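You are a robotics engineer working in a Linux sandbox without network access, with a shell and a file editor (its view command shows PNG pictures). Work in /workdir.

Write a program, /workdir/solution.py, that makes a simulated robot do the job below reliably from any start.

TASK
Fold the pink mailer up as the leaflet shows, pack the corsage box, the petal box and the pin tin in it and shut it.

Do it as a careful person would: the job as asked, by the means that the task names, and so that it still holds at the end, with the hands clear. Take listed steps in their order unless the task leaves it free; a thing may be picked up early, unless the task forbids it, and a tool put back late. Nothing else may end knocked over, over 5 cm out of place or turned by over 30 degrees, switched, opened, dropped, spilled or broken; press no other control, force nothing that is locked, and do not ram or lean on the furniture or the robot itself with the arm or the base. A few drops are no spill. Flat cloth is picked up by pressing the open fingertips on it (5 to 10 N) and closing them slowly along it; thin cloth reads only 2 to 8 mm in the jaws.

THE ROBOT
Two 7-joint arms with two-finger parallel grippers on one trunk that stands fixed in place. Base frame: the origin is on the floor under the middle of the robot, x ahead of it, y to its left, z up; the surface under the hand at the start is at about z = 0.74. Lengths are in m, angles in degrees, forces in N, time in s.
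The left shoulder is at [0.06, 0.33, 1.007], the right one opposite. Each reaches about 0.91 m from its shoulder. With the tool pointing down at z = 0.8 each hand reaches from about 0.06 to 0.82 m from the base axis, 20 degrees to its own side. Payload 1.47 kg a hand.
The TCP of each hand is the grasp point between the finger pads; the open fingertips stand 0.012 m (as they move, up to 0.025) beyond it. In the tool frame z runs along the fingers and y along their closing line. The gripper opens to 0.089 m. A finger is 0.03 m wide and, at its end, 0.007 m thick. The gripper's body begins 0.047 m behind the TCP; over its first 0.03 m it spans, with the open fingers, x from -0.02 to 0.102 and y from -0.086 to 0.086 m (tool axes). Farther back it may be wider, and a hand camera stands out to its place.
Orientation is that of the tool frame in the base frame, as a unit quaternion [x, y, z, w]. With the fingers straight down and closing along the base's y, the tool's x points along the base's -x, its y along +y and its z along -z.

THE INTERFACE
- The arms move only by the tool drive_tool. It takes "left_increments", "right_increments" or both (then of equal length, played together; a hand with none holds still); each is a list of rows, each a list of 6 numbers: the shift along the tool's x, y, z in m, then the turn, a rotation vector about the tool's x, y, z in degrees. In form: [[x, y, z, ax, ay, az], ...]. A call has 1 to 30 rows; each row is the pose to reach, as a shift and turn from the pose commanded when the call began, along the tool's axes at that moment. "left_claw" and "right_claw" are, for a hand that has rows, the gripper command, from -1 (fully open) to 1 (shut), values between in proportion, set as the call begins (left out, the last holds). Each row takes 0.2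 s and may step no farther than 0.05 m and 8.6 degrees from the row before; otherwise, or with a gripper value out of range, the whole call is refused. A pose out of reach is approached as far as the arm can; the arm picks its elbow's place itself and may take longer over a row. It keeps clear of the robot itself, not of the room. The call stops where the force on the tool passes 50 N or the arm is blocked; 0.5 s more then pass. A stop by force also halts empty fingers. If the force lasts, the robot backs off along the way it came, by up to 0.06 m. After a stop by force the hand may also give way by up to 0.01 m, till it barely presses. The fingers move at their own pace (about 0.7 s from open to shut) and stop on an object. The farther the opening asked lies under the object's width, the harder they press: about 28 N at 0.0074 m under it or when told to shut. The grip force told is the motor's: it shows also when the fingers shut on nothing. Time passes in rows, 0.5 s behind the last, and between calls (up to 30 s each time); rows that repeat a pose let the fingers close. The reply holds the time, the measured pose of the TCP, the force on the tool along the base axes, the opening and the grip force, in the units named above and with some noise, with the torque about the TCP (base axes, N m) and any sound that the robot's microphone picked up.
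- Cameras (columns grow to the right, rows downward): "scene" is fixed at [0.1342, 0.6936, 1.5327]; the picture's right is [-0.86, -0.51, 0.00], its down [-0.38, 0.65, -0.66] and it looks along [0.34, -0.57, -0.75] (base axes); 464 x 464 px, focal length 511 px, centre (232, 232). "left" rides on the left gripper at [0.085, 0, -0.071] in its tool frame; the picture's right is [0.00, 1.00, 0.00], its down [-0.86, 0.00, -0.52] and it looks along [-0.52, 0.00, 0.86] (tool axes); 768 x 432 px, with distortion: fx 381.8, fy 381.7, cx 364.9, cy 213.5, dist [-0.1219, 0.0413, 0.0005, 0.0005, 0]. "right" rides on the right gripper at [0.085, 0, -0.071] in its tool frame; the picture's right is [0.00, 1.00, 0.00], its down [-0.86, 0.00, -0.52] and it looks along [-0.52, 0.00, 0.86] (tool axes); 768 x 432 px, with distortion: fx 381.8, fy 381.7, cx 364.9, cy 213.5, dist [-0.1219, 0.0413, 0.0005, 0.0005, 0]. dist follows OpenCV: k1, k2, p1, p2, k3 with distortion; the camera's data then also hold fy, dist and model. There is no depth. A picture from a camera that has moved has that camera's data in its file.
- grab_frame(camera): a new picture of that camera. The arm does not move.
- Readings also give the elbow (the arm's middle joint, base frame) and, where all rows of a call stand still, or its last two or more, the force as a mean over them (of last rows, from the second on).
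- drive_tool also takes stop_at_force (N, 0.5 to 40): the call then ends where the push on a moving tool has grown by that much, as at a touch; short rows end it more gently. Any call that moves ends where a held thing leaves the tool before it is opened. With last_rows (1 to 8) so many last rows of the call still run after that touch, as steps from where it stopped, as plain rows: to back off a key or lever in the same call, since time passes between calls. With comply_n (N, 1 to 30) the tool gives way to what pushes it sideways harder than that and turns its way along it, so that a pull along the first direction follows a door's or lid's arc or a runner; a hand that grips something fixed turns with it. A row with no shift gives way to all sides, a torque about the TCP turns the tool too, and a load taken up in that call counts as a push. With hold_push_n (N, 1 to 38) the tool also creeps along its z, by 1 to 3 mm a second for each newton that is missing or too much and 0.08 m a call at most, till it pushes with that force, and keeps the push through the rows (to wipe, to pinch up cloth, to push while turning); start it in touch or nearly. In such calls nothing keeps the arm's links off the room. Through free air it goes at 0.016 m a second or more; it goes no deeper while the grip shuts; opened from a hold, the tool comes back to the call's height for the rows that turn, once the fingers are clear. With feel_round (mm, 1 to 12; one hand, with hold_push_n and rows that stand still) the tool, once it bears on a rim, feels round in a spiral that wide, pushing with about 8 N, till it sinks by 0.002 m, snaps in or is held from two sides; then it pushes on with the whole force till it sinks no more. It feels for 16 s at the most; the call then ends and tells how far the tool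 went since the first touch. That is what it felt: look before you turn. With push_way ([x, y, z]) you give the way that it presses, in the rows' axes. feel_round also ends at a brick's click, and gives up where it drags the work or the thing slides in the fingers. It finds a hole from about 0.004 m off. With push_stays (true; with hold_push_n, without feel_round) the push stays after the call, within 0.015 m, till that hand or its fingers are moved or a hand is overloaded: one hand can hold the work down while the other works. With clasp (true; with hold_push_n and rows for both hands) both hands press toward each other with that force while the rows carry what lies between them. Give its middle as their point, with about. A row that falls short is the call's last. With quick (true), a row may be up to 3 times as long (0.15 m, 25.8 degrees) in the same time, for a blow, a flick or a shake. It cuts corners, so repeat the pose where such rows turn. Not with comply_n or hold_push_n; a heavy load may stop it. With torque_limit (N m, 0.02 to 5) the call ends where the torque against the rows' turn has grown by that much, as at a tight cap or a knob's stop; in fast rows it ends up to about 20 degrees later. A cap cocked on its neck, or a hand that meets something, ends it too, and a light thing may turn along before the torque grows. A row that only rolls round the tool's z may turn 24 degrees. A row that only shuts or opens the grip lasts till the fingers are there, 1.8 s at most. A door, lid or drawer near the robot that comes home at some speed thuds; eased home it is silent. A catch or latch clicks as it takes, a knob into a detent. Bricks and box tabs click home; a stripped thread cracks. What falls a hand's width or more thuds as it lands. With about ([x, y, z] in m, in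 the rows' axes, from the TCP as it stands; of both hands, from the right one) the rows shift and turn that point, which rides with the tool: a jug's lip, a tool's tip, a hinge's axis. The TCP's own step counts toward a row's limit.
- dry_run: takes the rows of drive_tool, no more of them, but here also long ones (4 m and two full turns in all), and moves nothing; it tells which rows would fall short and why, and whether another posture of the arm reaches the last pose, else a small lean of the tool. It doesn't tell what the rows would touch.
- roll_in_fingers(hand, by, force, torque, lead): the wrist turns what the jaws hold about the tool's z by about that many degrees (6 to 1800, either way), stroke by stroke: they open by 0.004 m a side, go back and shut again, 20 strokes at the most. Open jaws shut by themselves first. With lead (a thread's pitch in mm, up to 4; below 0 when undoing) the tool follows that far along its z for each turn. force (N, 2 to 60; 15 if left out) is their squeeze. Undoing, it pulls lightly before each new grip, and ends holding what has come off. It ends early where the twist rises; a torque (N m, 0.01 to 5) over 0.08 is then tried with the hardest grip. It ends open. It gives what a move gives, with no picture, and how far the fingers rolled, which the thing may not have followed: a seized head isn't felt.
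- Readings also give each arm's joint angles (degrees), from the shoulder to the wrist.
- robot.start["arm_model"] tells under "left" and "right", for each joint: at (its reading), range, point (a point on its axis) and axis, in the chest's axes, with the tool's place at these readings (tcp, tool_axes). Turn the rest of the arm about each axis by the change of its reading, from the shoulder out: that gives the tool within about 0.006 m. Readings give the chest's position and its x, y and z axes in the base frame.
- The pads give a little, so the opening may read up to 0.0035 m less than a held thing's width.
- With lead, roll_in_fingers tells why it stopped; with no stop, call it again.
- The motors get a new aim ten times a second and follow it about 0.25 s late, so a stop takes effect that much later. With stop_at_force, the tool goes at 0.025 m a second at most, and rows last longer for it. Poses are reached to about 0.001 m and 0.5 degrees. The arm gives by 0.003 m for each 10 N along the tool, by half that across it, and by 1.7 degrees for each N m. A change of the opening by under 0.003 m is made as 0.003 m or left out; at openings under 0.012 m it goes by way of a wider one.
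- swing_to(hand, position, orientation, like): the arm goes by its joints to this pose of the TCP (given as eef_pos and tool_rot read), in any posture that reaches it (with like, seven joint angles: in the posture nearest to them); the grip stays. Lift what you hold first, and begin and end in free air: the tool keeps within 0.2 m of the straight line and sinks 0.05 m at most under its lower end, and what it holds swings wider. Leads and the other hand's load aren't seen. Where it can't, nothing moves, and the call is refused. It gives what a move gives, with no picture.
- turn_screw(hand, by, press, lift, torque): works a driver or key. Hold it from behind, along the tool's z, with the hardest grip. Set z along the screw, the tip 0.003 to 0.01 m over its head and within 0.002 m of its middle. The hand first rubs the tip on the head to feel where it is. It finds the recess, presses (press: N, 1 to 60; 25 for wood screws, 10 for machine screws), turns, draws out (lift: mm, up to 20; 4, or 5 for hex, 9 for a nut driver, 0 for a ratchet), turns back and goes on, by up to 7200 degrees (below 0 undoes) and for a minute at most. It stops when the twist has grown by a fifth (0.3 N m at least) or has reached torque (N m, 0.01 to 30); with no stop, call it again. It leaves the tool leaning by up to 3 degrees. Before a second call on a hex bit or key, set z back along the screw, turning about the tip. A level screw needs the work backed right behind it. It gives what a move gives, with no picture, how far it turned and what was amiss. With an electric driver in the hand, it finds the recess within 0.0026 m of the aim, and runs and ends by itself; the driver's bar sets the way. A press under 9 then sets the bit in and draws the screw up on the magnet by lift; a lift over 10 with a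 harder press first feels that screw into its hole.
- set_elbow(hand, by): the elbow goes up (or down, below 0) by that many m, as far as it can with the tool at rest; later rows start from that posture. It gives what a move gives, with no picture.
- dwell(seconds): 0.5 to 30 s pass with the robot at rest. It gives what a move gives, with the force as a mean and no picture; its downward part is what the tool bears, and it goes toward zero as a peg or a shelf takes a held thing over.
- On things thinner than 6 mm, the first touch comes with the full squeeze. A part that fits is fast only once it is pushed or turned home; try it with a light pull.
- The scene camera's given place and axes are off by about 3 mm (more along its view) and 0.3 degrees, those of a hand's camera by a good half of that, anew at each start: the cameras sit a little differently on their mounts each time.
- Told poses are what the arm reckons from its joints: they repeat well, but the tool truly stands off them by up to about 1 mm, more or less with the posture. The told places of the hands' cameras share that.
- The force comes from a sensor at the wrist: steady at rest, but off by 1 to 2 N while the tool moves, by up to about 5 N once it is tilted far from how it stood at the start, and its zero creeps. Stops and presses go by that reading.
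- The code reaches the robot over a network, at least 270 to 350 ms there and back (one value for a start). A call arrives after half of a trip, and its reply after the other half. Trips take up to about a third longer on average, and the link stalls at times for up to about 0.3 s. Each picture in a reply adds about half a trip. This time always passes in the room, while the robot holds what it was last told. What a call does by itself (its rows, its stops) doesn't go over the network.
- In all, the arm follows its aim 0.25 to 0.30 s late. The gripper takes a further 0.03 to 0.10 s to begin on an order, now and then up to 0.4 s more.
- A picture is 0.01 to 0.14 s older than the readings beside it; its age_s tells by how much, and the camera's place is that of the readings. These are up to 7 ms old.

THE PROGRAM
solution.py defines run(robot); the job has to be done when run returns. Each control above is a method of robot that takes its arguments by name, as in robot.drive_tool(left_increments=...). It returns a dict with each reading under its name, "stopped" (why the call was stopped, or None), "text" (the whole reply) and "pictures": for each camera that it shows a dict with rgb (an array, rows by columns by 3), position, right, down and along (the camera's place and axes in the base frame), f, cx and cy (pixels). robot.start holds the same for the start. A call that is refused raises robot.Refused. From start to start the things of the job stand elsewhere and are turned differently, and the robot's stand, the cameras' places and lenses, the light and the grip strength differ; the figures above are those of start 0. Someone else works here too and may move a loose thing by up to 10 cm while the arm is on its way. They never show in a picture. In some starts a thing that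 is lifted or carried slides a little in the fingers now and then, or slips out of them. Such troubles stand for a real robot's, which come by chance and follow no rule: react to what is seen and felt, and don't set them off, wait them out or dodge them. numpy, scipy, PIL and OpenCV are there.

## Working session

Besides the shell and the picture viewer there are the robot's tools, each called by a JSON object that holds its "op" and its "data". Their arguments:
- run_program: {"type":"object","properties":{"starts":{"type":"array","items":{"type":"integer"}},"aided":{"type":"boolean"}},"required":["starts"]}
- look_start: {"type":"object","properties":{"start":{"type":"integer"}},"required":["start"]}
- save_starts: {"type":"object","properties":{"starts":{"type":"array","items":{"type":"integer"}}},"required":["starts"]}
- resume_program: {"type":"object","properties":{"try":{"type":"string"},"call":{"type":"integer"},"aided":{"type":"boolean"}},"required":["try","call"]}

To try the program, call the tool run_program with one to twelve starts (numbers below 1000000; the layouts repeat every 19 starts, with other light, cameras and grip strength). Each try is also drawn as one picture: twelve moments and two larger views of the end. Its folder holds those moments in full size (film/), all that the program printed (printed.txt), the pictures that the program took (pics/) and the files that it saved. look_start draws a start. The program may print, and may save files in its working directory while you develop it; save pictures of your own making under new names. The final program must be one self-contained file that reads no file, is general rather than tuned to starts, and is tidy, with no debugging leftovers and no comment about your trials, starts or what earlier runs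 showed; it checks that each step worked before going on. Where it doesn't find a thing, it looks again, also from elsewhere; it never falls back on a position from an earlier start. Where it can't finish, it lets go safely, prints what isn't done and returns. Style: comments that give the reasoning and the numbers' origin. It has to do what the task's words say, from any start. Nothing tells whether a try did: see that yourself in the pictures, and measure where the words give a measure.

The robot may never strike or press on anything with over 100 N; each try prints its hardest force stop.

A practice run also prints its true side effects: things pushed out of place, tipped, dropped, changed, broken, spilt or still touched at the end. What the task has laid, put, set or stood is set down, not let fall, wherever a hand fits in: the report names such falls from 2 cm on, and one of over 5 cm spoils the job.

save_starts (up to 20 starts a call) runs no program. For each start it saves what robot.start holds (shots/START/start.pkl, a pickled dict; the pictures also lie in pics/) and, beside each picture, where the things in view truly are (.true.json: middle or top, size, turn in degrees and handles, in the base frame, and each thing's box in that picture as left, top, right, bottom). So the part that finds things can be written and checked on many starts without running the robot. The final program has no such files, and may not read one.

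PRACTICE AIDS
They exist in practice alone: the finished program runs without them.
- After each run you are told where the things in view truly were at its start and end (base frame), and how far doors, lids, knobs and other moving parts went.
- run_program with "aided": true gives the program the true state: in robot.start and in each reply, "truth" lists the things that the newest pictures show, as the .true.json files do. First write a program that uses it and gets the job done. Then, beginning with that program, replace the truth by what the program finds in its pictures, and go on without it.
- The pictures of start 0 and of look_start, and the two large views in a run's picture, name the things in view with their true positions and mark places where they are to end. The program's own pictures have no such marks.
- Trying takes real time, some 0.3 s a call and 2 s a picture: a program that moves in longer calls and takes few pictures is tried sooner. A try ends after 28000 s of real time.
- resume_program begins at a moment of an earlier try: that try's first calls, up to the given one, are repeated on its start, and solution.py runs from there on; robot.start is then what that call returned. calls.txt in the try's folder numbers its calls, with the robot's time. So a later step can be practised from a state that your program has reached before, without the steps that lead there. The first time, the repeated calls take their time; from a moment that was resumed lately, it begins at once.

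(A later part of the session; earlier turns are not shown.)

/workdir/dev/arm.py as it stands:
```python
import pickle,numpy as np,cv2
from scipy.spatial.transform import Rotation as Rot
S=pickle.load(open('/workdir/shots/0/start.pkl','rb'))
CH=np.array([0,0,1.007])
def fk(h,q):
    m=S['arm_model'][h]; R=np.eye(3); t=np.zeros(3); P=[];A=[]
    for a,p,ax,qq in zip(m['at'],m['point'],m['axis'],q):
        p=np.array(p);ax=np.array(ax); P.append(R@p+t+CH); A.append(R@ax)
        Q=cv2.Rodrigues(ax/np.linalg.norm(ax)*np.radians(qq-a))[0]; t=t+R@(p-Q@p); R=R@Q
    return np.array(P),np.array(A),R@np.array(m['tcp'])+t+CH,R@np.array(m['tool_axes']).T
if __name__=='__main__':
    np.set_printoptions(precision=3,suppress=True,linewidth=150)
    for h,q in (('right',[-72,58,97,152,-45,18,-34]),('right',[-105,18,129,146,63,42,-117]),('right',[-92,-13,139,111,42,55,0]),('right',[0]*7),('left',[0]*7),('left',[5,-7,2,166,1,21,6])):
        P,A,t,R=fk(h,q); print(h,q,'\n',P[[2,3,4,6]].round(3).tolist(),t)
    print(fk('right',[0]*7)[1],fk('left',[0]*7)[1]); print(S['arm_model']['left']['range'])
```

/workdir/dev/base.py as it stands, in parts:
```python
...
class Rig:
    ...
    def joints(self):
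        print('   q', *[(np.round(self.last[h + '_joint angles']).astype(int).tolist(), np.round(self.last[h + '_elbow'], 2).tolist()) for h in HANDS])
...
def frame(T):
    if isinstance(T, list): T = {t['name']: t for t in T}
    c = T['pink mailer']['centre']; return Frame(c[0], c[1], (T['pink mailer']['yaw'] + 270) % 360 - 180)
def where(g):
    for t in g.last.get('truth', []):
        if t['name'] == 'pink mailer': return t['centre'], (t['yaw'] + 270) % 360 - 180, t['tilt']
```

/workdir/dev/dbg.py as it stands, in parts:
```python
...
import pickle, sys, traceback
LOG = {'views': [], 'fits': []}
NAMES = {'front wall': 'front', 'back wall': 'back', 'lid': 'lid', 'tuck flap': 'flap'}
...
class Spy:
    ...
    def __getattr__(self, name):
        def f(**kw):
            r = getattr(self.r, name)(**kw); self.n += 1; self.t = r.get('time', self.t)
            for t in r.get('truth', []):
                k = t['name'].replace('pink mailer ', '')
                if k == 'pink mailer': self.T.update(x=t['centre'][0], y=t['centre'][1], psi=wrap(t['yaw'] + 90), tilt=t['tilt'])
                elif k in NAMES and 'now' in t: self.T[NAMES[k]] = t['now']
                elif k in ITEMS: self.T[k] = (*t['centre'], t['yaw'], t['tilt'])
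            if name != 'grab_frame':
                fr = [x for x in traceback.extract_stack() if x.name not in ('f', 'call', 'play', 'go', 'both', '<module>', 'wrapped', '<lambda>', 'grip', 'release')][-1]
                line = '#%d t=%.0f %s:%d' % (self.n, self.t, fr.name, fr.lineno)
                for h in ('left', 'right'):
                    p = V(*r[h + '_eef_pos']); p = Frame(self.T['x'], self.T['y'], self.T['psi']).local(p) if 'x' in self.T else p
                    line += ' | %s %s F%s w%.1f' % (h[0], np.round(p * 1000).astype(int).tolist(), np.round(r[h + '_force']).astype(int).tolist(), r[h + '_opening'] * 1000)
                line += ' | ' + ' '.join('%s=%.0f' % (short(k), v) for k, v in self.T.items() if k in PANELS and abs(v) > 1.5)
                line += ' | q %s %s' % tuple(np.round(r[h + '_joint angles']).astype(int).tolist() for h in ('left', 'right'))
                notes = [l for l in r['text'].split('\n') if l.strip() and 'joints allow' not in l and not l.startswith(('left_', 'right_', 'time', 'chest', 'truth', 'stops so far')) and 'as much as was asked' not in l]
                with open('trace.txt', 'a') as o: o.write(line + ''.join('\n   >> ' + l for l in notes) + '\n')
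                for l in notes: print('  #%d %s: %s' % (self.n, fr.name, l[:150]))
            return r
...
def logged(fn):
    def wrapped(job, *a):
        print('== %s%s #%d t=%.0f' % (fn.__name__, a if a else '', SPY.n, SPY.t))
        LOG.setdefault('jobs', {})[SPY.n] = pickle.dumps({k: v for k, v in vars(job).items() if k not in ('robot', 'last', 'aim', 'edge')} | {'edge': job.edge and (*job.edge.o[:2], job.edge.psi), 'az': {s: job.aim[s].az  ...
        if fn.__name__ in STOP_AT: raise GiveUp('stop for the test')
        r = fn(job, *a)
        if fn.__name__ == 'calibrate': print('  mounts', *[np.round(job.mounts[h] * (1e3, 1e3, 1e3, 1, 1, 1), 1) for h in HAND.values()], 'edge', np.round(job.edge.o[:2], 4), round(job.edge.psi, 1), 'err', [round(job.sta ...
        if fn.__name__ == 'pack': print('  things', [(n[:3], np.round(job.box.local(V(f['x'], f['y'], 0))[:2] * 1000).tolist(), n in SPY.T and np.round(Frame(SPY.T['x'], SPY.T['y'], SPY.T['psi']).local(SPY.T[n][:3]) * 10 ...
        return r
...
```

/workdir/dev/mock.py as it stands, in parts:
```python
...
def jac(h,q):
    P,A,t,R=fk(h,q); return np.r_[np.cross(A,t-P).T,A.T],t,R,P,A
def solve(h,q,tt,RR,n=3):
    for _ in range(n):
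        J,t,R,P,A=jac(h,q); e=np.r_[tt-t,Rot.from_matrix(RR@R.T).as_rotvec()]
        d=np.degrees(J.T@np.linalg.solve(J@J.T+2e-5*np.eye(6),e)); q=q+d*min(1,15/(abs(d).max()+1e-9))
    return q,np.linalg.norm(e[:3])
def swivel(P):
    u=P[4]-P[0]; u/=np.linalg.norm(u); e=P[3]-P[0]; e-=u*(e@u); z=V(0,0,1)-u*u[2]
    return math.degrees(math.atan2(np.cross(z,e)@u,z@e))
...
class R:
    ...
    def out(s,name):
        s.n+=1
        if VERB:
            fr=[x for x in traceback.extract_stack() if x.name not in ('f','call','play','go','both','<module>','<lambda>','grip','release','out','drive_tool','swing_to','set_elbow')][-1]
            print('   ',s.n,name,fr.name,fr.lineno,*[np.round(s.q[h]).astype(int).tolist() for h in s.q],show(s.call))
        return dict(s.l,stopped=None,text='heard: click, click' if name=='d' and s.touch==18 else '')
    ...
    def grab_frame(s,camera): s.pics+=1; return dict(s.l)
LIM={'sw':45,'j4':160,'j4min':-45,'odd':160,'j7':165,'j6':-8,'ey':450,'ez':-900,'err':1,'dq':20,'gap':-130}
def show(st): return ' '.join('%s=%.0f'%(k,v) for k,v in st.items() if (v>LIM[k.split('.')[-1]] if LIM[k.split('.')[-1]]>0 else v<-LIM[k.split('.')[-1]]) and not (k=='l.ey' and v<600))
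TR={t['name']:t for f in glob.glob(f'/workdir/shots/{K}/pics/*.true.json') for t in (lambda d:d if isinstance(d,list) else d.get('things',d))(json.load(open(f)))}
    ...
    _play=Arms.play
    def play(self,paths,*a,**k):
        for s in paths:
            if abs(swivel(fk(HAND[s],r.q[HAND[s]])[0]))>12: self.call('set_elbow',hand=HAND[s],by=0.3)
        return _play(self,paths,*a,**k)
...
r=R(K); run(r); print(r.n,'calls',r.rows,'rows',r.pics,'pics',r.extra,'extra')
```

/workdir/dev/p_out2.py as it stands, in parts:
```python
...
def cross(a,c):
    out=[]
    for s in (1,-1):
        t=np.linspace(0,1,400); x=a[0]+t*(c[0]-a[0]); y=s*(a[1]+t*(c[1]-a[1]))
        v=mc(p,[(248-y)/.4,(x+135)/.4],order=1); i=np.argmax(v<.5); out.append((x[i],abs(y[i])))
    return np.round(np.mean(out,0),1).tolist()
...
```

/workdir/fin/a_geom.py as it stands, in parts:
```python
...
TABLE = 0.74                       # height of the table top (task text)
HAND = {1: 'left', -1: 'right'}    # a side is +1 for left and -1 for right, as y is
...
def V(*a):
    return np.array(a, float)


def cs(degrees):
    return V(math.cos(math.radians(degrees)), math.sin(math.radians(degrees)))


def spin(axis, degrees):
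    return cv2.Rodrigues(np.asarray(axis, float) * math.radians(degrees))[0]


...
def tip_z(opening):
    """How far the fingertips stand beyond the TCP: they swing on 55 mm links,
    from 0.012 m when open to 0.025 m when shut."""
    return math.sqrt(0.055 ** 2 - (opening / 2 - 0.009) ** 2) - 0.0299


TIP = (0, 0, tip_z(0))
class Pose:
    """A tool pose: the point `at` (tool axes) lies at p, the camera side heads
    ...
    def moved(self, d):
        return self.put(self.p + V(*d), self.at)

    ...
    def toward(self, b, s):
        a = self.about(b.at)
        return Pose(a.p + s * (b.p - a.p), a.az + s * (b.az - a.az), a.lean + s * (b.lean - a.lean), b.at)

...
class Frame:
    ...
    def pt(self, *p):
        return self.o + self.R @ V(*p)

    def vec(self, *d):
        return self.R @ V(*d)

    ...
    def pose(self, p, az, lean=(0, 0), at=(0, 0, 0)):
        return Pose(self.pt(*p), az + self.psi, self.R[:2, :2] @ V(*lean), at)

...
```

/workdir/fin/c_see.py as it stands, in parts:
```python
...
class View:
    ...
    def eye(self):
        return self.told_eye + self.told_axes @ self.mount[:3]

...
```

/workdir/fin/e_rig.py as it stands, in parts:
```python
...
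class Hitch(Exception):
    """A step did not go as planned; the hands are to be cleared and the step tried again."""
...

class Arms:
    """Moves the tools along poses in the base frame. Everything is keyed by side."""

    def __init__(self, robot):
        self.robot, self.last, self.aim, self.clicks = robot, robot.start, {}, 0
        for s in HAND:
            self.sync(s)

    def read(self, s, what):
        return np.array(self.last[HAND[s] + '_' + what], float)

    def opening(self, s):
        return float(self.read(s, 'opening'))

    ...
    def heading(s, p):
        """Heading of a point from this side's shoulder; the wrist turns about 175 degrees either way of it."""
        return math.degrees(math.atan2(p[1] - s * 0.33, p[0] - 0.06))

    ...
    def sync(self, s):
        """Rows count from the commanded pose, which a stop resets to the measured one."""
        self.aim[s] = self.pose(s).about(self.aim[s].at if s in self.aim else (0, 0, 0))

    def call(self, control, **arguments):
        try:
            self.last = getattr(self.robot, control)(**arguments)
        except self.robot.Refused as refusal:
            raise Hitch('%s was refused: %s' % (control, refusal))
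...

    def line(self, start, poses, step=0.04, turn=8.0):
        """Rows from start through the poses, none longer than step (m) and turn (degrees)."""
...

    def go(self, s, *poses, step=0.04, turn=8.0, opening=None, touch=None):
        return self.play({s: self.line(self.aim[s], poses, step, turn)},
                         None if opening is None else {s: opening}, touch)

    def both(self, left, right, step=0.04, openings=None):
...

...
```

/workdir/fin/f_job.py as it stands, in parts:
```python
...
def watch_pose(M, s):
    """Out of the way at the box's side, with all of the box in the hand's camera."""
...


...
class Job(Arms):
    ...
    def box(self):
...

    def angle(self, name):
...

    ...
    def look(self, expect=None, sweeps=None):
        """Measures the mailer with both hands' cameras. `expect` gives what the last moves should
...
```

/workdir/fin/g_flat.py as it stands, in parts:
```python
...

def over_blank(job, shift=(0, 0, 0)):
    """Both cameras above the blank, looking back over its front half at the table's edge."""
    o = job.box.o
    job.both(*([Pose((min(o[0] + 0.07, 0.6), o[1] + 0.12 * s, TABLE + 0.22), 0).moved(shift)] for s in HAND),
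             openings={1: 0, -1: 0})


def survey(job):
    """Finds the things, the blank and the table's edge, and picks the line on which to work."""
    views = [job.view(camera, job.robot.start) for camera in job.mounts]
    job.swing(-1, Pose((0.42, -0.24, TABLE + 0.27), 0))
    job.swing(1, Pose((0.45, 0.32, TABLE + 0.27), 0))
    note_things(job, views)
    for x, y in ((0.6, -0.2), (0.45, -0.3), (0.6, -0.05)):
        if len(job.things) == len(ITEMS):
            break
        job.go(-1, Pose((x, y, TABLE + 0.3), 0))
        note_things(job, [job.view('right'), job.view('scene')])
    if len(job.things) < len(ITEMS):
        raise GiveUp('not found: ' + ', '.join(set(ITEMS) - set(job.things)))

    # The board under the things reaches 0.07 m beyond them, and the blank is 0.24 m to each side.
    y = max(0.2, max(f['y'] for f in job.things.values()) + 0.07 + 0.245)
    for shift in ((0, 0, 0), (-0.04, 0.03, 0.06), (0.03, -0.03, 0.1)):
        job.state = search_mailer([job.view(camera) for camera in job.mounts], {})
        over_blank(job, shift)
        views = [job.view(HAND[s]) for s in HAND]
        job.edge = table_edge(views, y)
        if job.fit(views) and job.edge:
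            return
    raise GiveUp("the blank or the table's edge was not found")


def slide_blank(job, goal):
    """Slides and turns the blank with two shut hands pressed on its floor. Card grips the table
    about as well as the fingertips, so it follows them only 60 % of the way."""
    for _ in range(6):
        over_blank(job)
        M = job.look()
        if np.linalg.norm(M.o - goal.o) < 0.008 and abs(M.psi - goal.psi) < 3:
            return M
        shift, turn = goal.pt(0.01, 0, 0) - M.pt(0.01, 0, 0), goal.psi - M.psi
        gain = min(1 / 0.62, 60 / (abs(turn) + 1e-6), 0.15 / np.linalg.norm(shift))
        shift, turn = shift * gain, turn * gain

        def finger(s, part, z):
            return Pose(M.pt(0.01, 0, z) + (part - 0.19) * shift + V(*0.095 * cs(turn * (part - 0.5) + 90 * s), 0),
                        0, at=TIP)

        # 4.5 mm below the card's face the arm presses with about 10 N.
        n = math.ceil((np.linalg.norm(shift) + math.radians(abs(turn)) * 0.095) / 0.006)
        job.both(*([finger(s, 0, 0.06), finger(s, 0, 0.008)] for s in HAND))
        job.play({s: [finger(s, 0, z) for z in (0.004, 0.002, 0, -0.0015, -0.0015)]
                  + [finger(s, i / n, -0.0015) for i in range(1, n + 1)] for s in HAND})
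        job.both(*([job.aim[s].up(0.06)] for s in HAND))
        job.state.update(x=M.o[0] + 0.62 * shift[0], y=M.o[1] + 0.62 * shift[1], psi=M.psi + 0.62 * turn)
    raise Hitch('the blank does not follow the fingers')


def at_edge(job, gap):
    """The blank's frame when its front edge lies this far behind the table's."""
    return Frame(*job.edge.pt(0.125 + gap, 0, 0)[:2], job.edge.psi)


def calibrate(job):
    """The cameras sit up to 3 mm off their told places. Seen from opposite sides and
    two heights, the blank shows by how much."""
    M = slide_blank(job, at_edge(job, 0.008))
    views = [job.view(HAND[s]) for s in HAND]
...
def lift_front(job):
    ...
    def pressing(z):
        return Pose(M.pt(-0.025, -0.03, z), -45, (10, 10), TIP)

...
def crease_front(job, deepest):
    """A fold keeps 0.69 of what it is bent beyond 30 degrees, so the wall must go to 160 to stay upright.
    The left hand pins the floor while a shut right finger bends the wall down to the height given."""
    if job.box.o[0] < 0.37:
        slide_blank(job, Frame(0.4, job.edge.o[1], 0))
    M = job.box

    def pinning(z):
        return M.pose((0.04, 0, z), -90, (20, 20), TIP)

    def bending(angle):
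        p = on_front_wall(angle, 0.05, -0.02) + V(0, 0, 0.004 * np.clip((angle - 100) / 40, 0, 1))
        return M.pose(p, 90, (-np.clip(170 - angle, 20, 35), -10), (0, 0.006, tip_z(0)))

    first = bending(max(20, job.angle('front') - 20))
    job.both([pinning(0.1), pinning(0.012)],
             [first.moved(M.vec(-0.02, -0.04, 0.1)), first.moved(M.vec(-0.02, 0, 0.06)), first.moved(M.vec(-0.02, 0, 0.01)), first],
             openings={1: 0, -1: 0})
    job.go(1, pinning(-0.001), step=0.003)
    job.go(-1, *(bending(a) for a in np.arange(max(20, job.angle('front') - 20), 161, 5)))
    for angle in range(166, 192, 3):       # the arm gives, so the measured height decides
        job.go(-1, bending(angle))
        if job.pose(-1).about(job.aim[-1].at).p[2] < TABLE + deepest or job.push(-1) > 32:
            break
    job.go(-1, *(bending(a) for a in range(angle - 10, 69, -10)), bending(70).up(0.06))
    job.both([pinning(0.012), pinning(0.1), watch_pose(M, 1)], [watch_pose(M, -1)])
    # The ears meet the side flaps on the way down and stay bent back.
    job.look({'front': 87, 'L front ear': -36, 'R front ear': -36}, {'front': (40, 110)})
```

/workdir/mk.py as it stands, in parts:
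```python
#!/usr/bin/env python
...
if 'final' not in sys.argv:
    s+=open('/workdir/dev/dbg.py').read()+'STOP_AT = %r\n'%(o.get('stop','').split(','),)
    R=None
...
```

View /tmp/a.png

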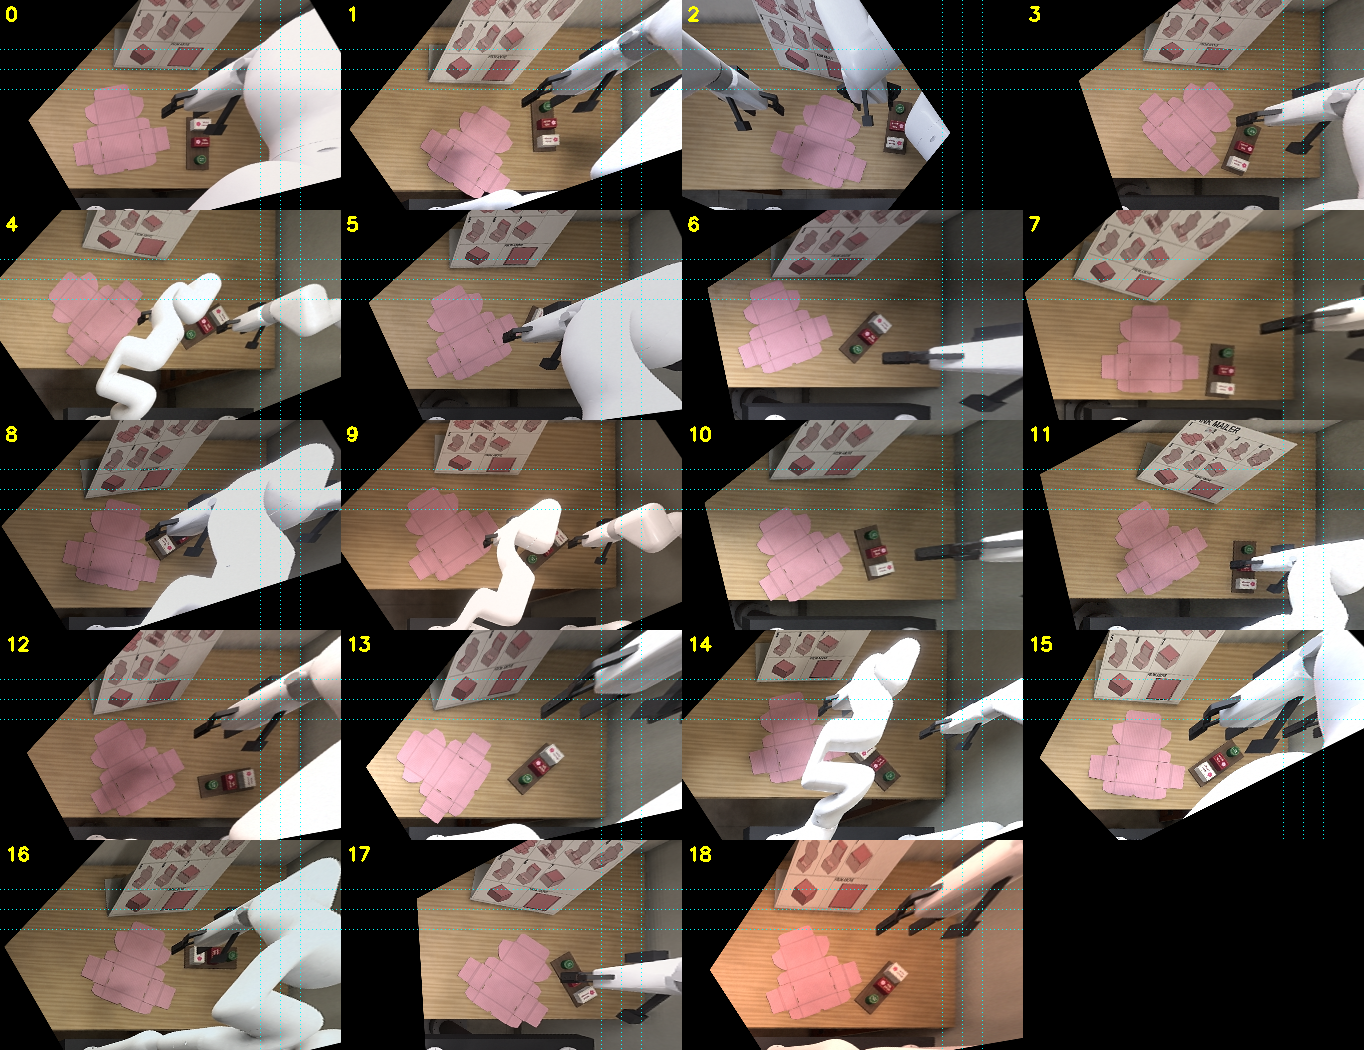

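```bash
cd /workdir && python - <<'E'
p='fin/e_rig.py'; s=open(p).read()
s=s.replace('''class Arms:
    """Moves the tools along poses in the base frame. Everything is keyed by side."""

    def __init__(self, robot):
        self.robot, self.last, self.aim, self.clicks = robot, robot.start, {}, 0
''','''def shoulder(s):
    return V(0.06, 0.33 * s, 1.007)


def beyond_reach(s, p):
    """How far a point lies outside of what an upright tool reaches with the elbow still bent."""
    return np.linalg.norm((p - shoulder(s))[:2]) - 0.66


class Linkage:
    """The robot's own model of an arm, used to foresee where the elbow will go."""

    def __init__(self, model):
        self.model = {k: np.array(v, float) for k, v in model.items()}

    def stand(self, angles):
        """Each joint's point and axis, the TCP and the tool's axes."""
        m, R, t, points, axes = self.model, np.eye(3), V(0, 0, shoulder(1)[2]), [], []
        for point, axis, change in zip(m['point'], m['axis'], angles - m['at']):
            points.append(R @ point + t)
            axes.append(R @ axis)
            Q = spin(axis, change)
            R, t = R @ Q, t + R @ (point - Q @ point)
        return np.array(points), np.array(axes), R @ m['tcp'] + t, R @ m['tool_axes'].T

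    def elbows(self, angles, rows):
        """The elbow after each row. The arm follows its rows with the least turning of its joints."""
        for row in rows:
            for _ in range(3):
                points, axes, tcp, R = self.stand(angles)
                J = np.c_[np.cross(axes, tcp - points), axes].T
                error = np.r_[row.tcp - tcp, cv2.Rodrigues(row.R @ R.T)[0].ravel()]
                angles = angles + np.degrees(J.T @ np.linalg.solve(J @ J.T + 1e-4 * np.eye(6), error))
            yield points[3]


ELBOW_Y = -0.41    # the room's wall stands as near as y = -0.52, and the elbow is 0.08 m thick on that side


class Arms:
    """Moves the tools along poses in the base frame. Everything is keyed by side."""

    def __init__(self, robot):
        self.robot, self.last, self.aim, self.clicks = robot, robot.start, {}, 0
        self.right_arm = Linkage(robot.start['arm_model']['right'])
''')
s=s.replace("return math.degrees(math.atan2(p[1] - s * 0.33, p[0] - 0.06))","x, y, _ = p - shoulder(s)\n        return math.degrees(math.atan2(y, x))")
a=s.index('    def play(self'); b=s.index('    def go(self')
s=s[:a]+'''    def rows_clear_of_wall(self, rows):
        """How many of these rows the right arm can play before its elbow nears the room's wall.
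        If that is none, the elbow is first turned up, which brings it back over the shoulder."""
        def count():
            limit = min(ELBOW_Y, self.read(-1, 'elbow')[1] - 0.005)
            elbows = self.right_arm.elbows(self.read(-1, 'joint angles'), rows)
            return next((i for i, elbow in enumerate(elbows) if elbow[1] < limit), len(rows))

        if count() < min(3, len(rows)):
            self.call('set_elbow', hand='right', by=0.3)
        return max(count(), 2)

    def play(self, paths, openings=None, touch=None):
        """Plays each hand's rows together. Returns whether the touch asked for was felt."""
        n = max(map(len, paths.values()))
        paths, misses = {s: list(rows) + [rows[-1]] * (n - len(rows)) for s, rows in paths.items()}, 0
        while any(paths.values()):
            n = self.rows_clear_of_wall(paths[-1][:30]) if -1 in paths else 30
            arguments = {'stop_at_force': touch} if touch else {}
            for s, rows in paths.items():
                c = self.aim[s]
                arguments[HAND[s] + '_increments'] = [
                    np.r_[(b.tcp - c.tcp) @ c.R, Rot.from_matrix(c.R.T @ b.R).as_rotvec(degrees=True)].tolist()
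                    for b in rows[:n]]
                if openings and s in openings:
                    arguments[HAND[s] + '_claw'] = float(np.clip(1 - 2 * openings[s] / 0.0889, -1, 1))
            self.call('drive_tool', **arguments)
            stop = self.last['stopped'] or ''
            short = re.search(r'out of reach.*?row (\\d+).*', self.last['text'])
            row = re.search(r'row (\\d+)', stop) or short
            n = int(row.group(1)) if row else n
            asked = {s: rows[:n][-1] for s, rows in paths.items()}
            self.aim.update(asked)
            paths = {s: rows[n:] for s, rows in paths.items()}
            if not stop and not short:
                continue
            for s in paths:
                self.sync(s)
            if 'as much as was asked' in stop:
                return True
            if stop:
                raise (Slip if 'left the tool' in stop else Hitch)(stop)
            # A row missed by a hair does no harm: go on from where the arm got to.
            misses += 1
            if misses > 3 or any(np.linalg.norm(self.aim[s].tcp - asked[s].tcp) > 0.012 for s in paths):
                raise Hitch(short.group(0))
            paths = {s: [self.aim[s].toward(row, 0.5) for row in rows[:1]] + rows for s, rows in paths.items()}
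        return False

'''+s[b:]
open(p,'w').write(s)

p='fin/g_flat.py'; s=open(p).read()
a=s.index('def over_blank'); b=s.index('def survey')
s=s[:a]+'''def over_blank(job, shift=(0, 0, 0)):
    """Both cameras above the blank, as far as the arms reach, looking back over its front half at the table's edge."""
    def above(s):
        p = V(min(job.box.o[0] + 0.07, 0.6), job.box.o[1] + 0.12 * s, TABLE + 0.22) + shift
        return [Pose(p - V(*cs(job.heading(s, p)), 0) * max(0, beyond_reach(s, p) + 0.03), 0)]

    job.both(above(1), above(-1), openings={1: 0, -1: 0})


'''+s[b:]
a=s.index('def slide_blank'); b=s.index('def at_edge')
s=s[:a]+'''def slide_blank(job, goal):
    """Slides and turns the blank with two shut hands pressed on it. Card grips the table
    about as well as the fingertips, so it follows them only 60 % of the way."""
    for _ in range(7):
        over_blank(job)
        M = job.look()
        if np.linalg.norm(M.o - goal.o) < 0.008 and abs(M.psi - goal.psi) < 3:
            return M
        # On the lid while the right hand reaches that, as the left arm folds up tightly over a near floor.
        # If it doesn't reach the floor either, the left hand draws the blank nearer by itself.
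        spot = next((x for x in (0.185, 0) if beyond_reach(-1, M.pt(x, 0, 0) - V(0, 0.07, 0)) < 0), None)
        hands, span, turn = ([1], 0, 0) if spot is None else (list(HAND), 0.07, goal.psi - M.psi)
        spot = spot or 0
        shift = goal.pt(spot, 0, 0) - M.pt(spot, 0, 0)
        gain = min(1 / 0.62, 60 / (abs(turn) + 1e-6), 0.15 / np.linalg.norm(shift))
        shift, turn = shift * gain, turn * gain

        def finger(s, part, z):
            p = M.pt(spot, 0, z) + (part - 0.19) * shift + V(*span * cs(turn * (part - 0.5) + 90 * s), 0)
            return Pose(p, 0, (0, 12 * s), (0, -0.006 * s, tip_z(0)))

        if not span:
            job.go(-1, job.aim[-1].moved((-0.05, -0.2, 0)))
        job.play({s: job.line(job.aim[s], [finger(s, 0, 0.08), finger(s, 0, 0.008)]) for s in hands})
        # 4.5 mm below the card's face the arm presses with about 10 N.
        n = math.ceil((np.linalg.norm(shift) + math.radians(abs(turn)) * span) / 0.006)
        job.play({s: [finger(s, 0, z) for z in (0.004, 0.002, 0, -0.0015, -0.0015)]
                  + [finger(s, i / n, -0.0015) for i in range(1, n + 1)]
                  + [finger(s, 1, z) for z in (-0.0015, 0.01, 0.04, 0.07)] for s in hands})
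        x, y, _ = M.pt(spot, 0, 0) + 0.62 * shift - spot * V(*cs(M.psi + 0.62 * turn), 0)
        job.state.update(x=x, y=y, psi=M.psi + 0.62 * turn)
    raise Hitch('the blank does not follow the fingers')


'''+s[b:]
s=s.replace("return Pose(M.pt(-0.025, -0.03, z), -45, (10, 10), TIP)","return Pose(M.pt(0, -0.03, z), -45, (15, 10), TIP)")
open(p,'w').write(s)

p='dev/dbg.py'; s=open(p).read()
s=s.replace("LOG = {'views': [], 'fits': []}","LOG = {'views': [], 'fits': [], 'calls': []}")
s=s.replace("            if name != 'grab_frame':\n","            if name != 'grab_frame':\n                LOG['calls'].append((self.n, name, kw, {k: v for k, v in r.items() if k not in ('pictures', 'truth')}))\n")
s=s.replace("""for h in ('left', 'right'))
                notes""","""for h in ('left', 'right')) + ' ey%.0f' % (1000 * r['right_elbow'][1]) + (' ' + name.upper() if name != 'drive_tool' else '')
                notes""")
s=s.replace("for l in notes: print('  #%d %s: %s' % (self.n, fr.name, l[:150]))","for l in notes[:2]: print('  #%d %s: %s' % (self.n, fr.name, l[:110]))")
s=s.replace("'grip', 'release')]","'grip', 'release', 'rows_clear_of_wall')]")
s=s.replace("[round(job.state[k] - SPY.T.get(k, 0), 4) for","[round(float(job.state[k] - SPY.T.get(k, 0)), 4) for")
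open(p,'w').write(s)
p='dev/mock.py'; s=open(p).read()
s=s.replace("""def solve(h,q,tt,RR,n=3):
    for _ in range(n):
        J,t,R,P,A=jac(h,q); e=np.r_[tt-t,Rot.from_matrix(RR@R.T).as_rotvec()]
        d=np.degrees(J.T@np.linalg.solve(J@J.T+2e-5*np.eye(6),e)); q=q+d*min(1,15/(abs(d).max()+1e-9))""","""def solve(h,q,tt,RR,n=3):
    for _ in range(n):
        J,t,R,P,A=jac(h,q); e=np.r_[tt-t,Rot.from_matrix(RR@R.T).as_rotvec()]; W=np.ones(7)
        for _ in range(2):
            d=W*np.degrees(J.T@np.linalg.solve((J*W)@J.T+2e-5*np.eye(6),e))
            W=np.where((d*q>0)&(np.arange(7)%2==0),np.clip((172-abs(q))/25,0.002,1)**2,1)
        q=q+d*min(1,15/(abs(d).max()+1e-9))""")
s=s.replace("'drive_tool','swing_to','set_elbow')","'drive_tool','swing_to','set_elbow','rows_clear_of_wall')").replace("'ey':450","'ey':430").replace("(k=='l.ey' and v<600)","k=='l.ey'").replace("'odd':160","'odd':168").replace("'j6':-8","'j6':-1")
open(p,'w').write(s)
E
python dev/mock.py 0 0.209; python dev/mock.py 4 0.354 | head -4
```

```text
survey           3   9 
calibrate        7  68 l.j4=168
lift_front      11 111 l.j4=162 r.sw=53 r.j4=164 r.j6=1
crease_fron0.    8  69 r.odd=172 r.j6=-3 r.ey=432 r.err=15 r.dq=60
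fold_back0.     26 130 l.j7=172 l.ez=891
fold_ears1      16 106 l.j4=168 l.j7=170 l.j6=-1
fold_ears-1     18 117 r.odd=180 r.j7=177 r.err=62 r.dq=23 l.err=3 l.dq=22
raise_side-1     7  62 r.dq=26
raise_side1     13  83 
roll_side1      14 122 l.sw=82 l.j4=165 l.odd=173 l.j6=-141 l.err=21 l.dq=41
roll_side-1     20 143 r.j6=-6 r.dq=28 gap=61 l.sw=89 l.j6=-138
packco          12 100 l.sw=90 l.odd=171 l.j6=-143
packpe          12 111 l.sw=85 l.odd=171 l.j6=-143
packpi          14  90 l.sw=85 l.odd=171 l.j6=-143 r.odd=172 r.err=13 r.dq=26
fold_lid_parts  34 189 l.sw=166 l.j4min=-9 l.odd=172 l.j6=-159 l.ez=856 l.err=108 l.dq=56
shut_lid        11 152 r.odd=176 r.j7=178 r.err=25 r.dq=47 gap=48 l.sw=129 l.j4min=42 l.odd=172 l.j6=-167 l.ez=876 l.err=90 l.dq=53
The mailer is folded, packed and shut.
238 calls 1700 rows 63 pics 5 extra
survey           3   9 
calibrate       18 171 l.j7=165
lift_front      12 108 r.sw=50 r.dq=24
crease_fron0.    8  69 r.err=16 r.dq=54<string>:961: RuntimeWarning: divide by zero encountered in scalar divide
```

```bash
cd /workdir && python dev/mock.py 0 0.209 -v | sed -n '/^raise_side1/,/^roll_side1/p;/^fold_back/,/^fold_ears-1/p' | cut -c1-150 | sed 's/, /,/g;s/^ *//' | awk '{print $1,$3,$4,$5,$6,$7,$8,$9,$10}'; grep -l "joint\|q \[" runs/03*/printed.txt | head; grep -h "q *\[" runs/03[0-6]*/printed.txt | head -20 | cut -c1-200
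```

```text
fold_back0. 130 l.j7=172 l.ez=891     
56 hold 846 [-21,5,-24,124,37,97,-147] [-93,-6,149,129,55,26,-78]    
57 hold 851 [-21,5,-24,124,37,97,-147] [-96,-17,153,127,78,24,-100]    
58 hold 852 [-21,5,-24,124,37,97,-147] [-98,-25,155,125,91,25,-111]    
59 pinch 739 [-21,5,-24,124,37,97,-147] [-98,-25,155,125,91,25,-111]    
60 hold 855 [-21,5,-24,124,37,97,-147] [-98,-25,155,125,91,25,-111]    
61 drag 869 [-21,5,-24,124,37,97,-147] [-105,-32,152,115,84,34,-108]    
62 let_go 862 [-21,5,-24,124,37,97,-147] [-105,-32,152,115,84,34,-108]    
63 let_go 863 [-21,5,-24,124,37,97,-147] [-99,-18,144,116,63,37,-89]    
64 hold 846 [-19,16,-21,111,44,98,-143] [-98,-16,143,116,60,38,-86]    
65 hold 851 [-19,16,-21,111,44,98,-143] [-102,-26,149,116,75,35,-100]    
66 hold 852 [-19,16,-21,111,44,98,-143] [-105,-32,152,115,84,34,-108]    
67 pinch 739 [-19,16,-21,111,44,98,-143] [-105,-32,152,115,84,34,-108]    
68 hold 855 [-19,16,-21,111,44,98,-143] [-105,-33,152,114,85,34,-109]    
69 fold_ears 1180 [-34,60,24,72,22,82,-169] [-105,-33,152,114,85,34,-109] l.j7=170   
70 fold_ears 1183 [-45,53,33,90,17,74,-170] [-105,-33,152,114,85,34,-109] l.j7=170   
71 fold_ears 1184 [-34,15,38,149,1,-1,-145] [-105,-33,152,114,85,34,-109] l.j7=170 l.j6=-1  
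72 fold_ears 1186 [-85,44,67,141,-9,20,-162] [-105,-33,152,114,85,34,-109] l.j6=-1   
73 fold_ears 1187 [-103,40,87,141,-5,32,-159] [-105,-33,152,114,85,34,-109]    
74 fold_ears 1182 [-148,27,149,165,-28,31,-119] [-105,-33,152,114,85,34,-109] l.j4=165   
75 fold_ears 1183 [-145,11,144,167,-28,13,-119] [-105,-33,152,114,85,34,-109] l.j4=167   
76 fold_ears 1184 [-50,21,53,134,-8,45,-136] [-105,-33,152,114,85,34,-109] l.j4=168 l.j7=166  
77 fold_ears 1186 [-78,20,68,146,4,28,-160] [-105,-33,152,114,85,34,-109]    
78 fold_ears 1187 [-120,17,111,143,7,45,-159] [-105,-33,152,114,85,34,-109]    
79 park 837 [-95,29,65,113,22,83,-124] [-105,-33,152,114,85,34,-109]    
fold_ears1 106 l.j4=168 l.j7=170 l.j6=-1    
80 let_go 862 [-95,29,65,113,22,83,-124] [-105,-32,152,115,84,34,-108]    
81 let_go 863 [-95,29,65,113,22,83,-124] [-98,-19,144,116,64,37,-90]    
82 hold 846 [-81,-36,65,140,62,87,-137] [-115,1,133,134,72,54,-121] l.err=3 l.dq=22  
83 hold 851 [-92,-29,83,144,68,74,-144] [-115,1,133,134,72,54,-121]    
84 hold 852 [-107,-30,100,144,74,69,-150] [-115,1,133,134,72,54,-121]    
85 pinch 739 [-107,-30,100,144,74,69,-150] [-115,1,133,134,72,54,-121]    
86 hold 855 [-108,-30,101,144,74,69,-151] [-115,1,133,134,72,54,-121]    
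87 fold_ears 1180 [-108,-30,101,144,74,69,-151] [-141,-62,148,73,85,80,-166] r.j7=168   
88 fold_ears 1183 [-108,-30,101,144,74,69,-151] [-138,-52,152,88,83,74,-171] r.j7=171   
89 fold_ears 1184 [-108,-30,101,144,74,69,-151] [-99,-45,144,104,39,21,-121] r.odd=180 r.j7=177 r.err=62 
90 fold_ears 1186 [-108,-30,101,144,74,69,-151] [-133,-30,176,113,80,15,-176] r.odd=176 r.j7=176 r.err=32 
91 fold_ears 1187 [-108,-30,101,144,74,69,-151] [-133,-17,175,123,72,17,-169] r.odd=176 r.j7=176 r.err=27 
92 fold_ears 1182 [-108,-30,101,144,74,69,-151] [-95,-20,150,118,2,39,-90] r.odd=169 r.dq=23  
93 fold_ears 1183 [-108,-30,101,144,74,69,-151] [-97,-27,153,119,7,31,-92]    
94 fold_ears 1184 [-108,-30,101,144,74,69,-151] [-119,-41,160,93,36,55,-122]    
95 fold_ears 1186 [-108,-30,101,144,74,69,-151] [-117,-28,161,119,52,27,-143]    
96 fold_ears 1187 [-108,-30,101,144,74,69,-151] [-112,-16,153,120,38,35,-131]    
97 park 837 [-108,-30,101,144,74,69,-151] [-127,1,145,134,72,54,-121]    
fold_ears-1 117 r.odd=180 r.j7=177 r.err=62 r.dq=23 l.err=3 l.dq=22 
raise_side1 83       
118 hold 855 [-100,36,73,114,15,81,-119] [-110,-31,158,115,82,31,-108]    
119 roll_side 1258 [-96,29,59,139,40,36,-76] [-110,-31,158,115,82,31,-108]    
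120 roll_side 1259 [-136,18,129,158,53,12,-59] [-110,-31,158,115,82,31,-108]    
121 roll_side 1260 [-172,5,167,157,-73,-2,68] [-110,-31,158,115,82,31,-108] l.j4=165 l.odd=173 l.j6=-5 l.err=2
122 roll_side 1262 [-171,-8,170,142,-138,-2,138] [-110,-31,158,115,82,31,-108] l.odd=172 l.j6=-3  
123 roll_side 1268 [-171,-8,170,142,-142,-3,141] [-110,-31,158,115,82,31,-108] l.odd=171 l.j6=-3  
124 roll_side 1268 [-171,-8,169,142,-145,-4,144] [-110,-31,158,115,82,31,-108] l.odd=171 l.j6=-4  
125 roll_side 1268 [-171,-7,169,141,-147,-4,145] [-110,-31,158,115,82,31,-108] l.odd=171 l.j6=-4  
126 roll_side 1271 [-170,-10,172,140,-162,-2,163] [-110,-31,158,115,82,31,-108] l.odd=172 l.j6=-4  
127 roll_side 1274 [-81,-6,81,136,-161,-17,164] [-110,-31,158,115,82,31,-108] l.odd=172 l.j6=-17 l.dq=39 
128 roll_side 1276 [-119,-9,115,134,-147,-16,149] [-110,-31,158,115,82,31,-108] l.j6=-18   
129 roll_side 1277 [-143,-9,137,138,-135,-11,133] [-110,-31,158,115,82,31,-108] l.j6=-16   
130 roll_side 1278 [-106,-9,103,133,-152,-19,155] [-110,-31,158,115,82,31,-108] l.j6=-19 l.dq=22  
131 park 837 [-172,-83,94,90,-93,-141,5] [-110,-31,158,115,82,31,-108] l.sw=82 l.odd=172 l.j6=-141 l.err=21
roll_side1 122 l.sw=82 l.j4=165 l.odd=173 l.j6=-141 l.err=21 l.dq=41 
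```

```bash
cd /workdir && python - <<'E'
p='fin/g_flat.py'; s=open(p).read()
s=s.replace("0.15 / np.linalg.norm(shift))","0.15 / (np.linalg.norm(shift) + 1e-6))")
s=s.replace("""    job.both([pinning(0.1), pinning(0.012)],
             [first.moved(M.vec(-0.02, -0.04, 0.1)), first""","""    job.both([pinning(0.1), pinning(0.012)],
             [upright, first.moved(M.vec(-0.02, -0.02, 0.1)), first""")
s=s.replace("    first = bending(max(20, job.angle('front') - 20))\n","    first = bending(max(20, job.angle('front') - 20))\n    upright = M.pose((-0.05, -0.12, 0.17), 90, (0, -10))    # by this way round the wrist never stands straight\n")
s=s.replace("[pinning(0.012), pinning(0.1), watch_pose(M, 1)], [watch_pose(M, -1)])","[pinning(0.012), pinning(0.1), watch_pose(M, 1)], [upright, watch_pose(M, -1)])")
open(p,'w').write(s)
E
python dev/mock.py 0 0.209 | head -5; python mk.py
```

```text
survey           3   9 
calibrate        7  68 l.j4=168
lift_front      11 111 l.j4=162 r.sw=53 r.j4=164 r.j6=1
crease_fron0.    8  72 r.odd=171
fold_back0.     26 130 l.j7=172 l.ez=891
1703 lines
```

{"op": "run_program", "data": {"starts": [0,8], "aided": true}}

```text
start 0: the program crashed; ended at 0 s after 0 calls; force stops 0; side effects: none; picture: runs/043_start0/film.png
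truly, at the start (base frame, m): pink mailer middle [0.419, 0.2, 0.741], turned -79.0 degrees; corsage box middle [0.517, -0.177, 0.756], turned -90.0 degrees; pink mailer inside top [0.423, 0.201, 0.743], turned -79.0 degrees; petal box middle [0.432, -0.177, 0.755], turned -90.0 degrees; pin tin middle [0.347, -0.177, 0.754], turned -90.0 degrees; order board middle [0.432, -0.177, 0.743], turned -90.0 degrees; pink mailer front wall middle [0.328, 0.183, 0.741], turned to 0.0 degrees (shut 90.0, open 0.0); pink mailer back wall middle [0.511, 0.217, 0.741], turned to -0.0 degrees (shut 90.0, open 0.0); pink mailer left outer wall middle [0.394, 0.333, 0.741], turned to 0.0 degrees (shut 90.0, open 0.0); pink mailer left front ear middle [0.306, 0.309, 0.741], turned to -0.0 degrees (shut 90.0, open 0.0); pink mailer right outer wall middle [0.444, 0.067, 0.741], turned to 0.0 degrees (shut 90.0, open 0.0); pink mailer left back ear middle [0.486, 0.342, 0.741], turned to 0.0 degrees (shut 90.0, open 0.0); pink mailer left wall top middle [0.388, 0.367, 0.741], turned to 0.0 degrees (shut 90.0, open 0.0); pink mailer right front ear middle [0.352, 0.058, 0.741], turned to -0.0 degrees (shut 90.0, open 0.0); pink mailer right back ear middle [0.533, 0.092, 0.741], turned to 0.0 degrees (shut 90.0, open 0.0); pink mailer right wall top middle [0.45, 0.033, 0.741], turned to 0.0 degrees (shut 90.0, open 0.0)
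truly, at the end (base frame, m): pink mailer middle [0.419, 0.2, 0.741], turned -79.0 degrees; corsage box middle [0.517, -0.177, 0.756], turned -90.0 degrees; pink mailer inside top [0.423, 0.201, 0.743], turned -79.0 degrees; petal box middle [0.432, -0.177, 0.755], turned -90.0 degrees; pin tin middle [0.347, -0.177, 0.754], turned -90.0 degrees; order board middle [0.432, -0.177, 0.743], turned -90.0 degrees; pink mailer front wall middle [0.328, 0.183, 0.741], turned to 0.0 degrees (shut 90.0, open 0.0); pink mailer back wall middle [0.511, 0.217, 0.741], turned to -0.0 degrees (shut 90.0, open 0.0); pink mailer left outer wall middle [0.394, 0.333, 0.741], turned to 0.0 degrees (shut 90.0, open 0.0); pink mailer left front ear middle [0.306, 0.309, 0.741], turned to -0.0 degrees (shut 90.0, open 0.0); pink mailer right outer wall middle [0.444, 0.067, 0.741], turned to 0.0 degrees (shut 90.0, open 0.0); pink mailer left back ear middle [0.486, 0.342, 0.741], turned to 0.0 degrees (shut 90.0, open 0.0); pink mailer left wall top middle [0.388, 0.367, 0.741], turned to 0.0 degrees (shut 90.0, open 0.0); pink mailer right front ear middle [0.352, 0.058, 0.741], turned to -0.0 degrees (shut 90.0, open 0.0); pink mailer right back ear middle [0.533, 0.092, 0.741], turned to 0.0 degrees (shut 90.0, open 0.0); pink mailer right wall top middle [0.45, 0.033, 0.741], turned to 0.0 degrees (shut 90.0, open 0.0)
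truly, parts that move: pink mailer front wall turns from 90 (shut) to 0 (open) degrees: 0 at the start, 0 to 0 on the way, 0 at the end; pink mailer back wall turns from 90 (shut) to 0 (open) degrees: -0 at the start, -0 to -0 on the way, -0 at the end; pink mailer left outer wall turns from 90 (shut) to 0 (open) degrees: 0 at the start, 0 to 0 on the way, 0 at the end; pink mailer left front ear turns from 90 (shut) to 0 (open) degrees: -0 at the start, -0 to -0 on the way, -0 at the end; pink mailer right outer wall turns from 90 (shut) to 0 (open) degrees: 0 at the start, 0 to 0 on the way, 0 at the end; pink mailer left back ear turns from 90 (shut) to 0 (open) degrees: 0 at the start, 0 to 0 on the way, 0 at the end; pink mailer left wall top turns from 90 (shut) to 0 (open) degrees: 0 at the start, 0 to 0 on the way, 0 at the end; pink mailer right front ear turns from 90 (shut) to 0 (open) degrees: -0 at the start, -0 to -0 on the way, -0 at the end
== survey #0 t=0
Traceback (most recent call last):
  File "solution.py", line 1699, in run
    else: _run(SPY)
          ~~~~^^^^^
  File "solution.py", line 1618, in run
    stage(job)
    ~~~~~^^^^^
  File "solution.py", line 1678, in wrapped
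    LOG.setdefault('jobs', {})[SPY.n] = pickle.dumps({k: v for k, v in vars(job).items() if k not in ('robot', 'last', 'aim', 'edge')} | {'edge': job.edge and (*job.edge.o[:2], job.edge.psi), 'az': {s: job.aim[s].az for s in HAND}})
                                        ~~~~~~~~~~~~^^^^^^^^^^^^^^^^^^^^^^^^^^^^^^^^^^^^^^^^^^^^^^^^^^^^^^^^^^^^^^^^^^^^^^^^^^^^^^^^^^^^^^^^^^^^^^^^^^^^^^^^^^^^^^^^^^^^^^^^^^^^^^^^^^^^^^^^^^^^^^^^^^^^^^^^^^^^^^^^^^^^^^^^^^^^^^^^^^^^
_pickle.PicklingError: Can't pickle <class '<run_path>.Linkage'>: import of module '<run_path>' failed

start 8: the program crashed; ended at 0 s after 0 calls; force stops 0; side effects: none; picture: runs/043_start8/film.png
truly, at the start (base frame, m): pink mailer middle [0.438, 0.255, 0.741], turned -103.0 degrees; corsage box middle [0.511, 0.004, 0.756], turned 34.0 degrees; pink mailer inside top [0.442, 0.254, 0.743], turned -103.0 degrees; petal box middle [0.559, -0.066, 0.755], turned 34.0 degrees; pin tin middle [0.607, -0.136, 0.754], turned 34.0 degrees; order board middle [0.559, -0.066, 0.743], turned 34.0 degrees; pink mailer front wall middle [0.347, 0.276, 0.741], turned to 0.0 degrees (shut 90.0, open 0.0); pink mailer left outer wall middle [0.468, 0.387, 0.741], turned to 0.0 degrees (shut 90.0, open 0.0); pink mailer left front ear middle [0.377, 0.4, 0.741], turned to -0.0 degrees (shut 90.0, open 0.0); pink mailer right inner wall middle [0.392, 0.056, 0.741], turned to 0.0 degrees (shut 90.0, open 0.0); pink mailer left wall top middle [0.476, 0.421, 0.741], turned to 0.0 degrees (shut 90.0, open 0.0); pink mailer back wall middle [0.529, 0.234, 0.741], turned to -0.0 degrees (shut 90.0, open 0.0); pink mailer right wall top middle [0.4, 0.089, 0.741], turned to 0.0 degrees (shut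 90.0, open 0.0); pink mailer left back ear middle [0.556, 0.359, 0.741], turned to 0.0 degrees (shut 90.0, open 0.0); pink mailer right back ear middle [0.499, 0.11, 0.741], turned to 0.0 degrees (shut 90.0, open 0.0); pink mailer left inner wall middle [0.483, 0.454, 0.741], turned to 0.0 degrees (shut 90.0, open 0.0)
truly, at the end (base frame, m): pink mailer middle [0.438, 0.255, 0.741], turned -103.0 degrees; corsage box middle [0.511, 0.004, 0.756], turned 34.0 degrees; pink mailer inside top [0.442, 0.254, 0.743], turned -103.0 degrees; petal box middle [0.559, -0.066, 0.755], turned 34.0 degrees; pin tin middle [0.607, -0.136, 0.754], turned 34.0 degrees; order board middle [0.559, -0.066, 0.743], turned 34.0 degrees; pink mailer front wall middle [0.347, 0.276, 0.741], turned to 0.0 degrees (shut 90.0, open 0.0); pink mailer left outer wall middle [0.468, 0.387, 0.741], turned to 0.0 degrees (shut 90.0, open 0.0); pink mailer left front ear middle [0.377, 0.4, 0.741], turned to -0.0 degrees (shut 90.0, open 0.0); pink mailer right inner wall middle [0.392, 0.056, 0.741], turned to 0.0 degrees (shut 90.0, open 0.0); pink mailer left wall top middle [0.476, 0.421, 0.741], turned to 0.0 degrees (shut 90.0, open 0.0); pink mailer back wall middle [0.529, 0.234, 0.741], turned to -0.0 degrees (shut 90.0, open 0.0); pink mailer right wall top middle [0.4, 0.089, 0.741], turned to 0.0 degrees (shut 90.0, open 0.0); pink mailer left back ear middle [0.556, 0.359, 0.741], turned to 0.0 degrees (shut 90.0, open 0.0); pink mailer right back ear middle [0.499, 0.11, 0.741], turned to 0.0 degrees (shut 90.0, open 0.0); pink mailer left inner wall middle [0.483, 0.454, 0.741], turned to 0.0 degrees (shut 90.0, open 0.0)
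truly, parts that move: pink mailer front wall turns from 90 (shut) to 0 (open) degrees: 0 at the start, 0 to 0 on the way, 0 at the end; pink mailer left outer wall turns from 90 (shut) to 0 (open) degrees: 0 at the start, 0 to 0 on the way, 0 at the end; pink mailer left front ear turns from 90 (shut) to 0 (open) degrees: -0 at the start, -0 to -0 on the way, -0 at the end; pink mailer right inner wall turns from 90 (shut) to 0 (open) degrees: 0 at the start, 0 to 0 on the way, 0 at the end; pink mailer left wall top turns from 90 (shut) to 0 (open) degrees: 0 at the start, 0 to 0 on the way, 0 at the end; pink mailer back wall turns from 90 (shut) to 0 (open) degrees: -0 at the start, -0 to -0 on the way, -0 at the end; pink mailer right wall top turns from 90 (shut) to 0 (open) degrees: 0 at the start, 0 to 0 on the way, 0 at the end; pink mailer left back ear turns from 90 (shut) to 0 (open) degrees: 0 at the start, 0 to 0 on the way, 0 at the end
== survey #0 t=0
Traceback (most recent call last):
  File "solution.py", line 1699, in run
    else: _run(SPY)
          ~~~~^^^^^
  File "solution.py", line 1618, in run
    stage(job)
    ~~~~~^^^^^
  File "solution.py", line 1678, in wrapped
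    LOG.setdefault('jobs', {})[SPY.n] = pickle.dumps({k: v for k, v in vars(job).items() if k not in ('robot', 'last', 'aim', 'edge')} | {'edge': job.edge and (*job.edge.o[:2], job.edge.psi), 'az': {s: job.aim[s].az for s in HAND}})
                                        ~~~~~~~~~~~~^^^^^^^^^^^^^^^^^^^^^^^^^^^^^^^^^^^^^^^^^^^^^^^^^^^^^^^^^^^^^^^^^^^^^^^^^^^^^^^^^^^^^^^^^^^^^^^^^^^^^^^^^^^^^^^^^^^^^^^^^^^^^^^^^^^^^^^^^^^^^^^^^^^^^^^^^^^^^^^^^^^^^^^^^^^^^^^^^^^^
_pickle.PicklingError: Can't pickle <class '<run_path>.Linkage'>: import of module '<run_path>' failed
```

```bash
cd /workdir && sed -i "s/('robot', 'last', 'aim', 'edge')/('robot', 'last', 'aim', 'edge', 'right_arm')/" dev/dbg.py && cat > dev/smoke.py <<'E'
import sys,os,runpy; sys.argv=['x','0','0.2']
src=open('/workdir/dev/mock.py').read().split("LIM=")[0]; exec(src)
os.chdir('/tmp')
class Stop(Exception): pass
_o=R.out
def out(s,n):
    if s.n>9: raise Stop
    return dict(_o(s,n),time=s.n)
R.out=out
try: runpy.run_path('/workdir/solution.py')['run'](R(0))
except Stop: print('smoke ok')
E
python mk.py && python dev/smoke.py | tail -3
```

```text
1703 lines
fit #14 q=0.88 n=311 0.415 0.199 10.5
fit #20 q=0.88 n=311 0.415 0.199 10.5
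Stopped: the blank or the table's edge was not found. Not done: finding the things, folding the mailer, packing, shutting the mailer.
```

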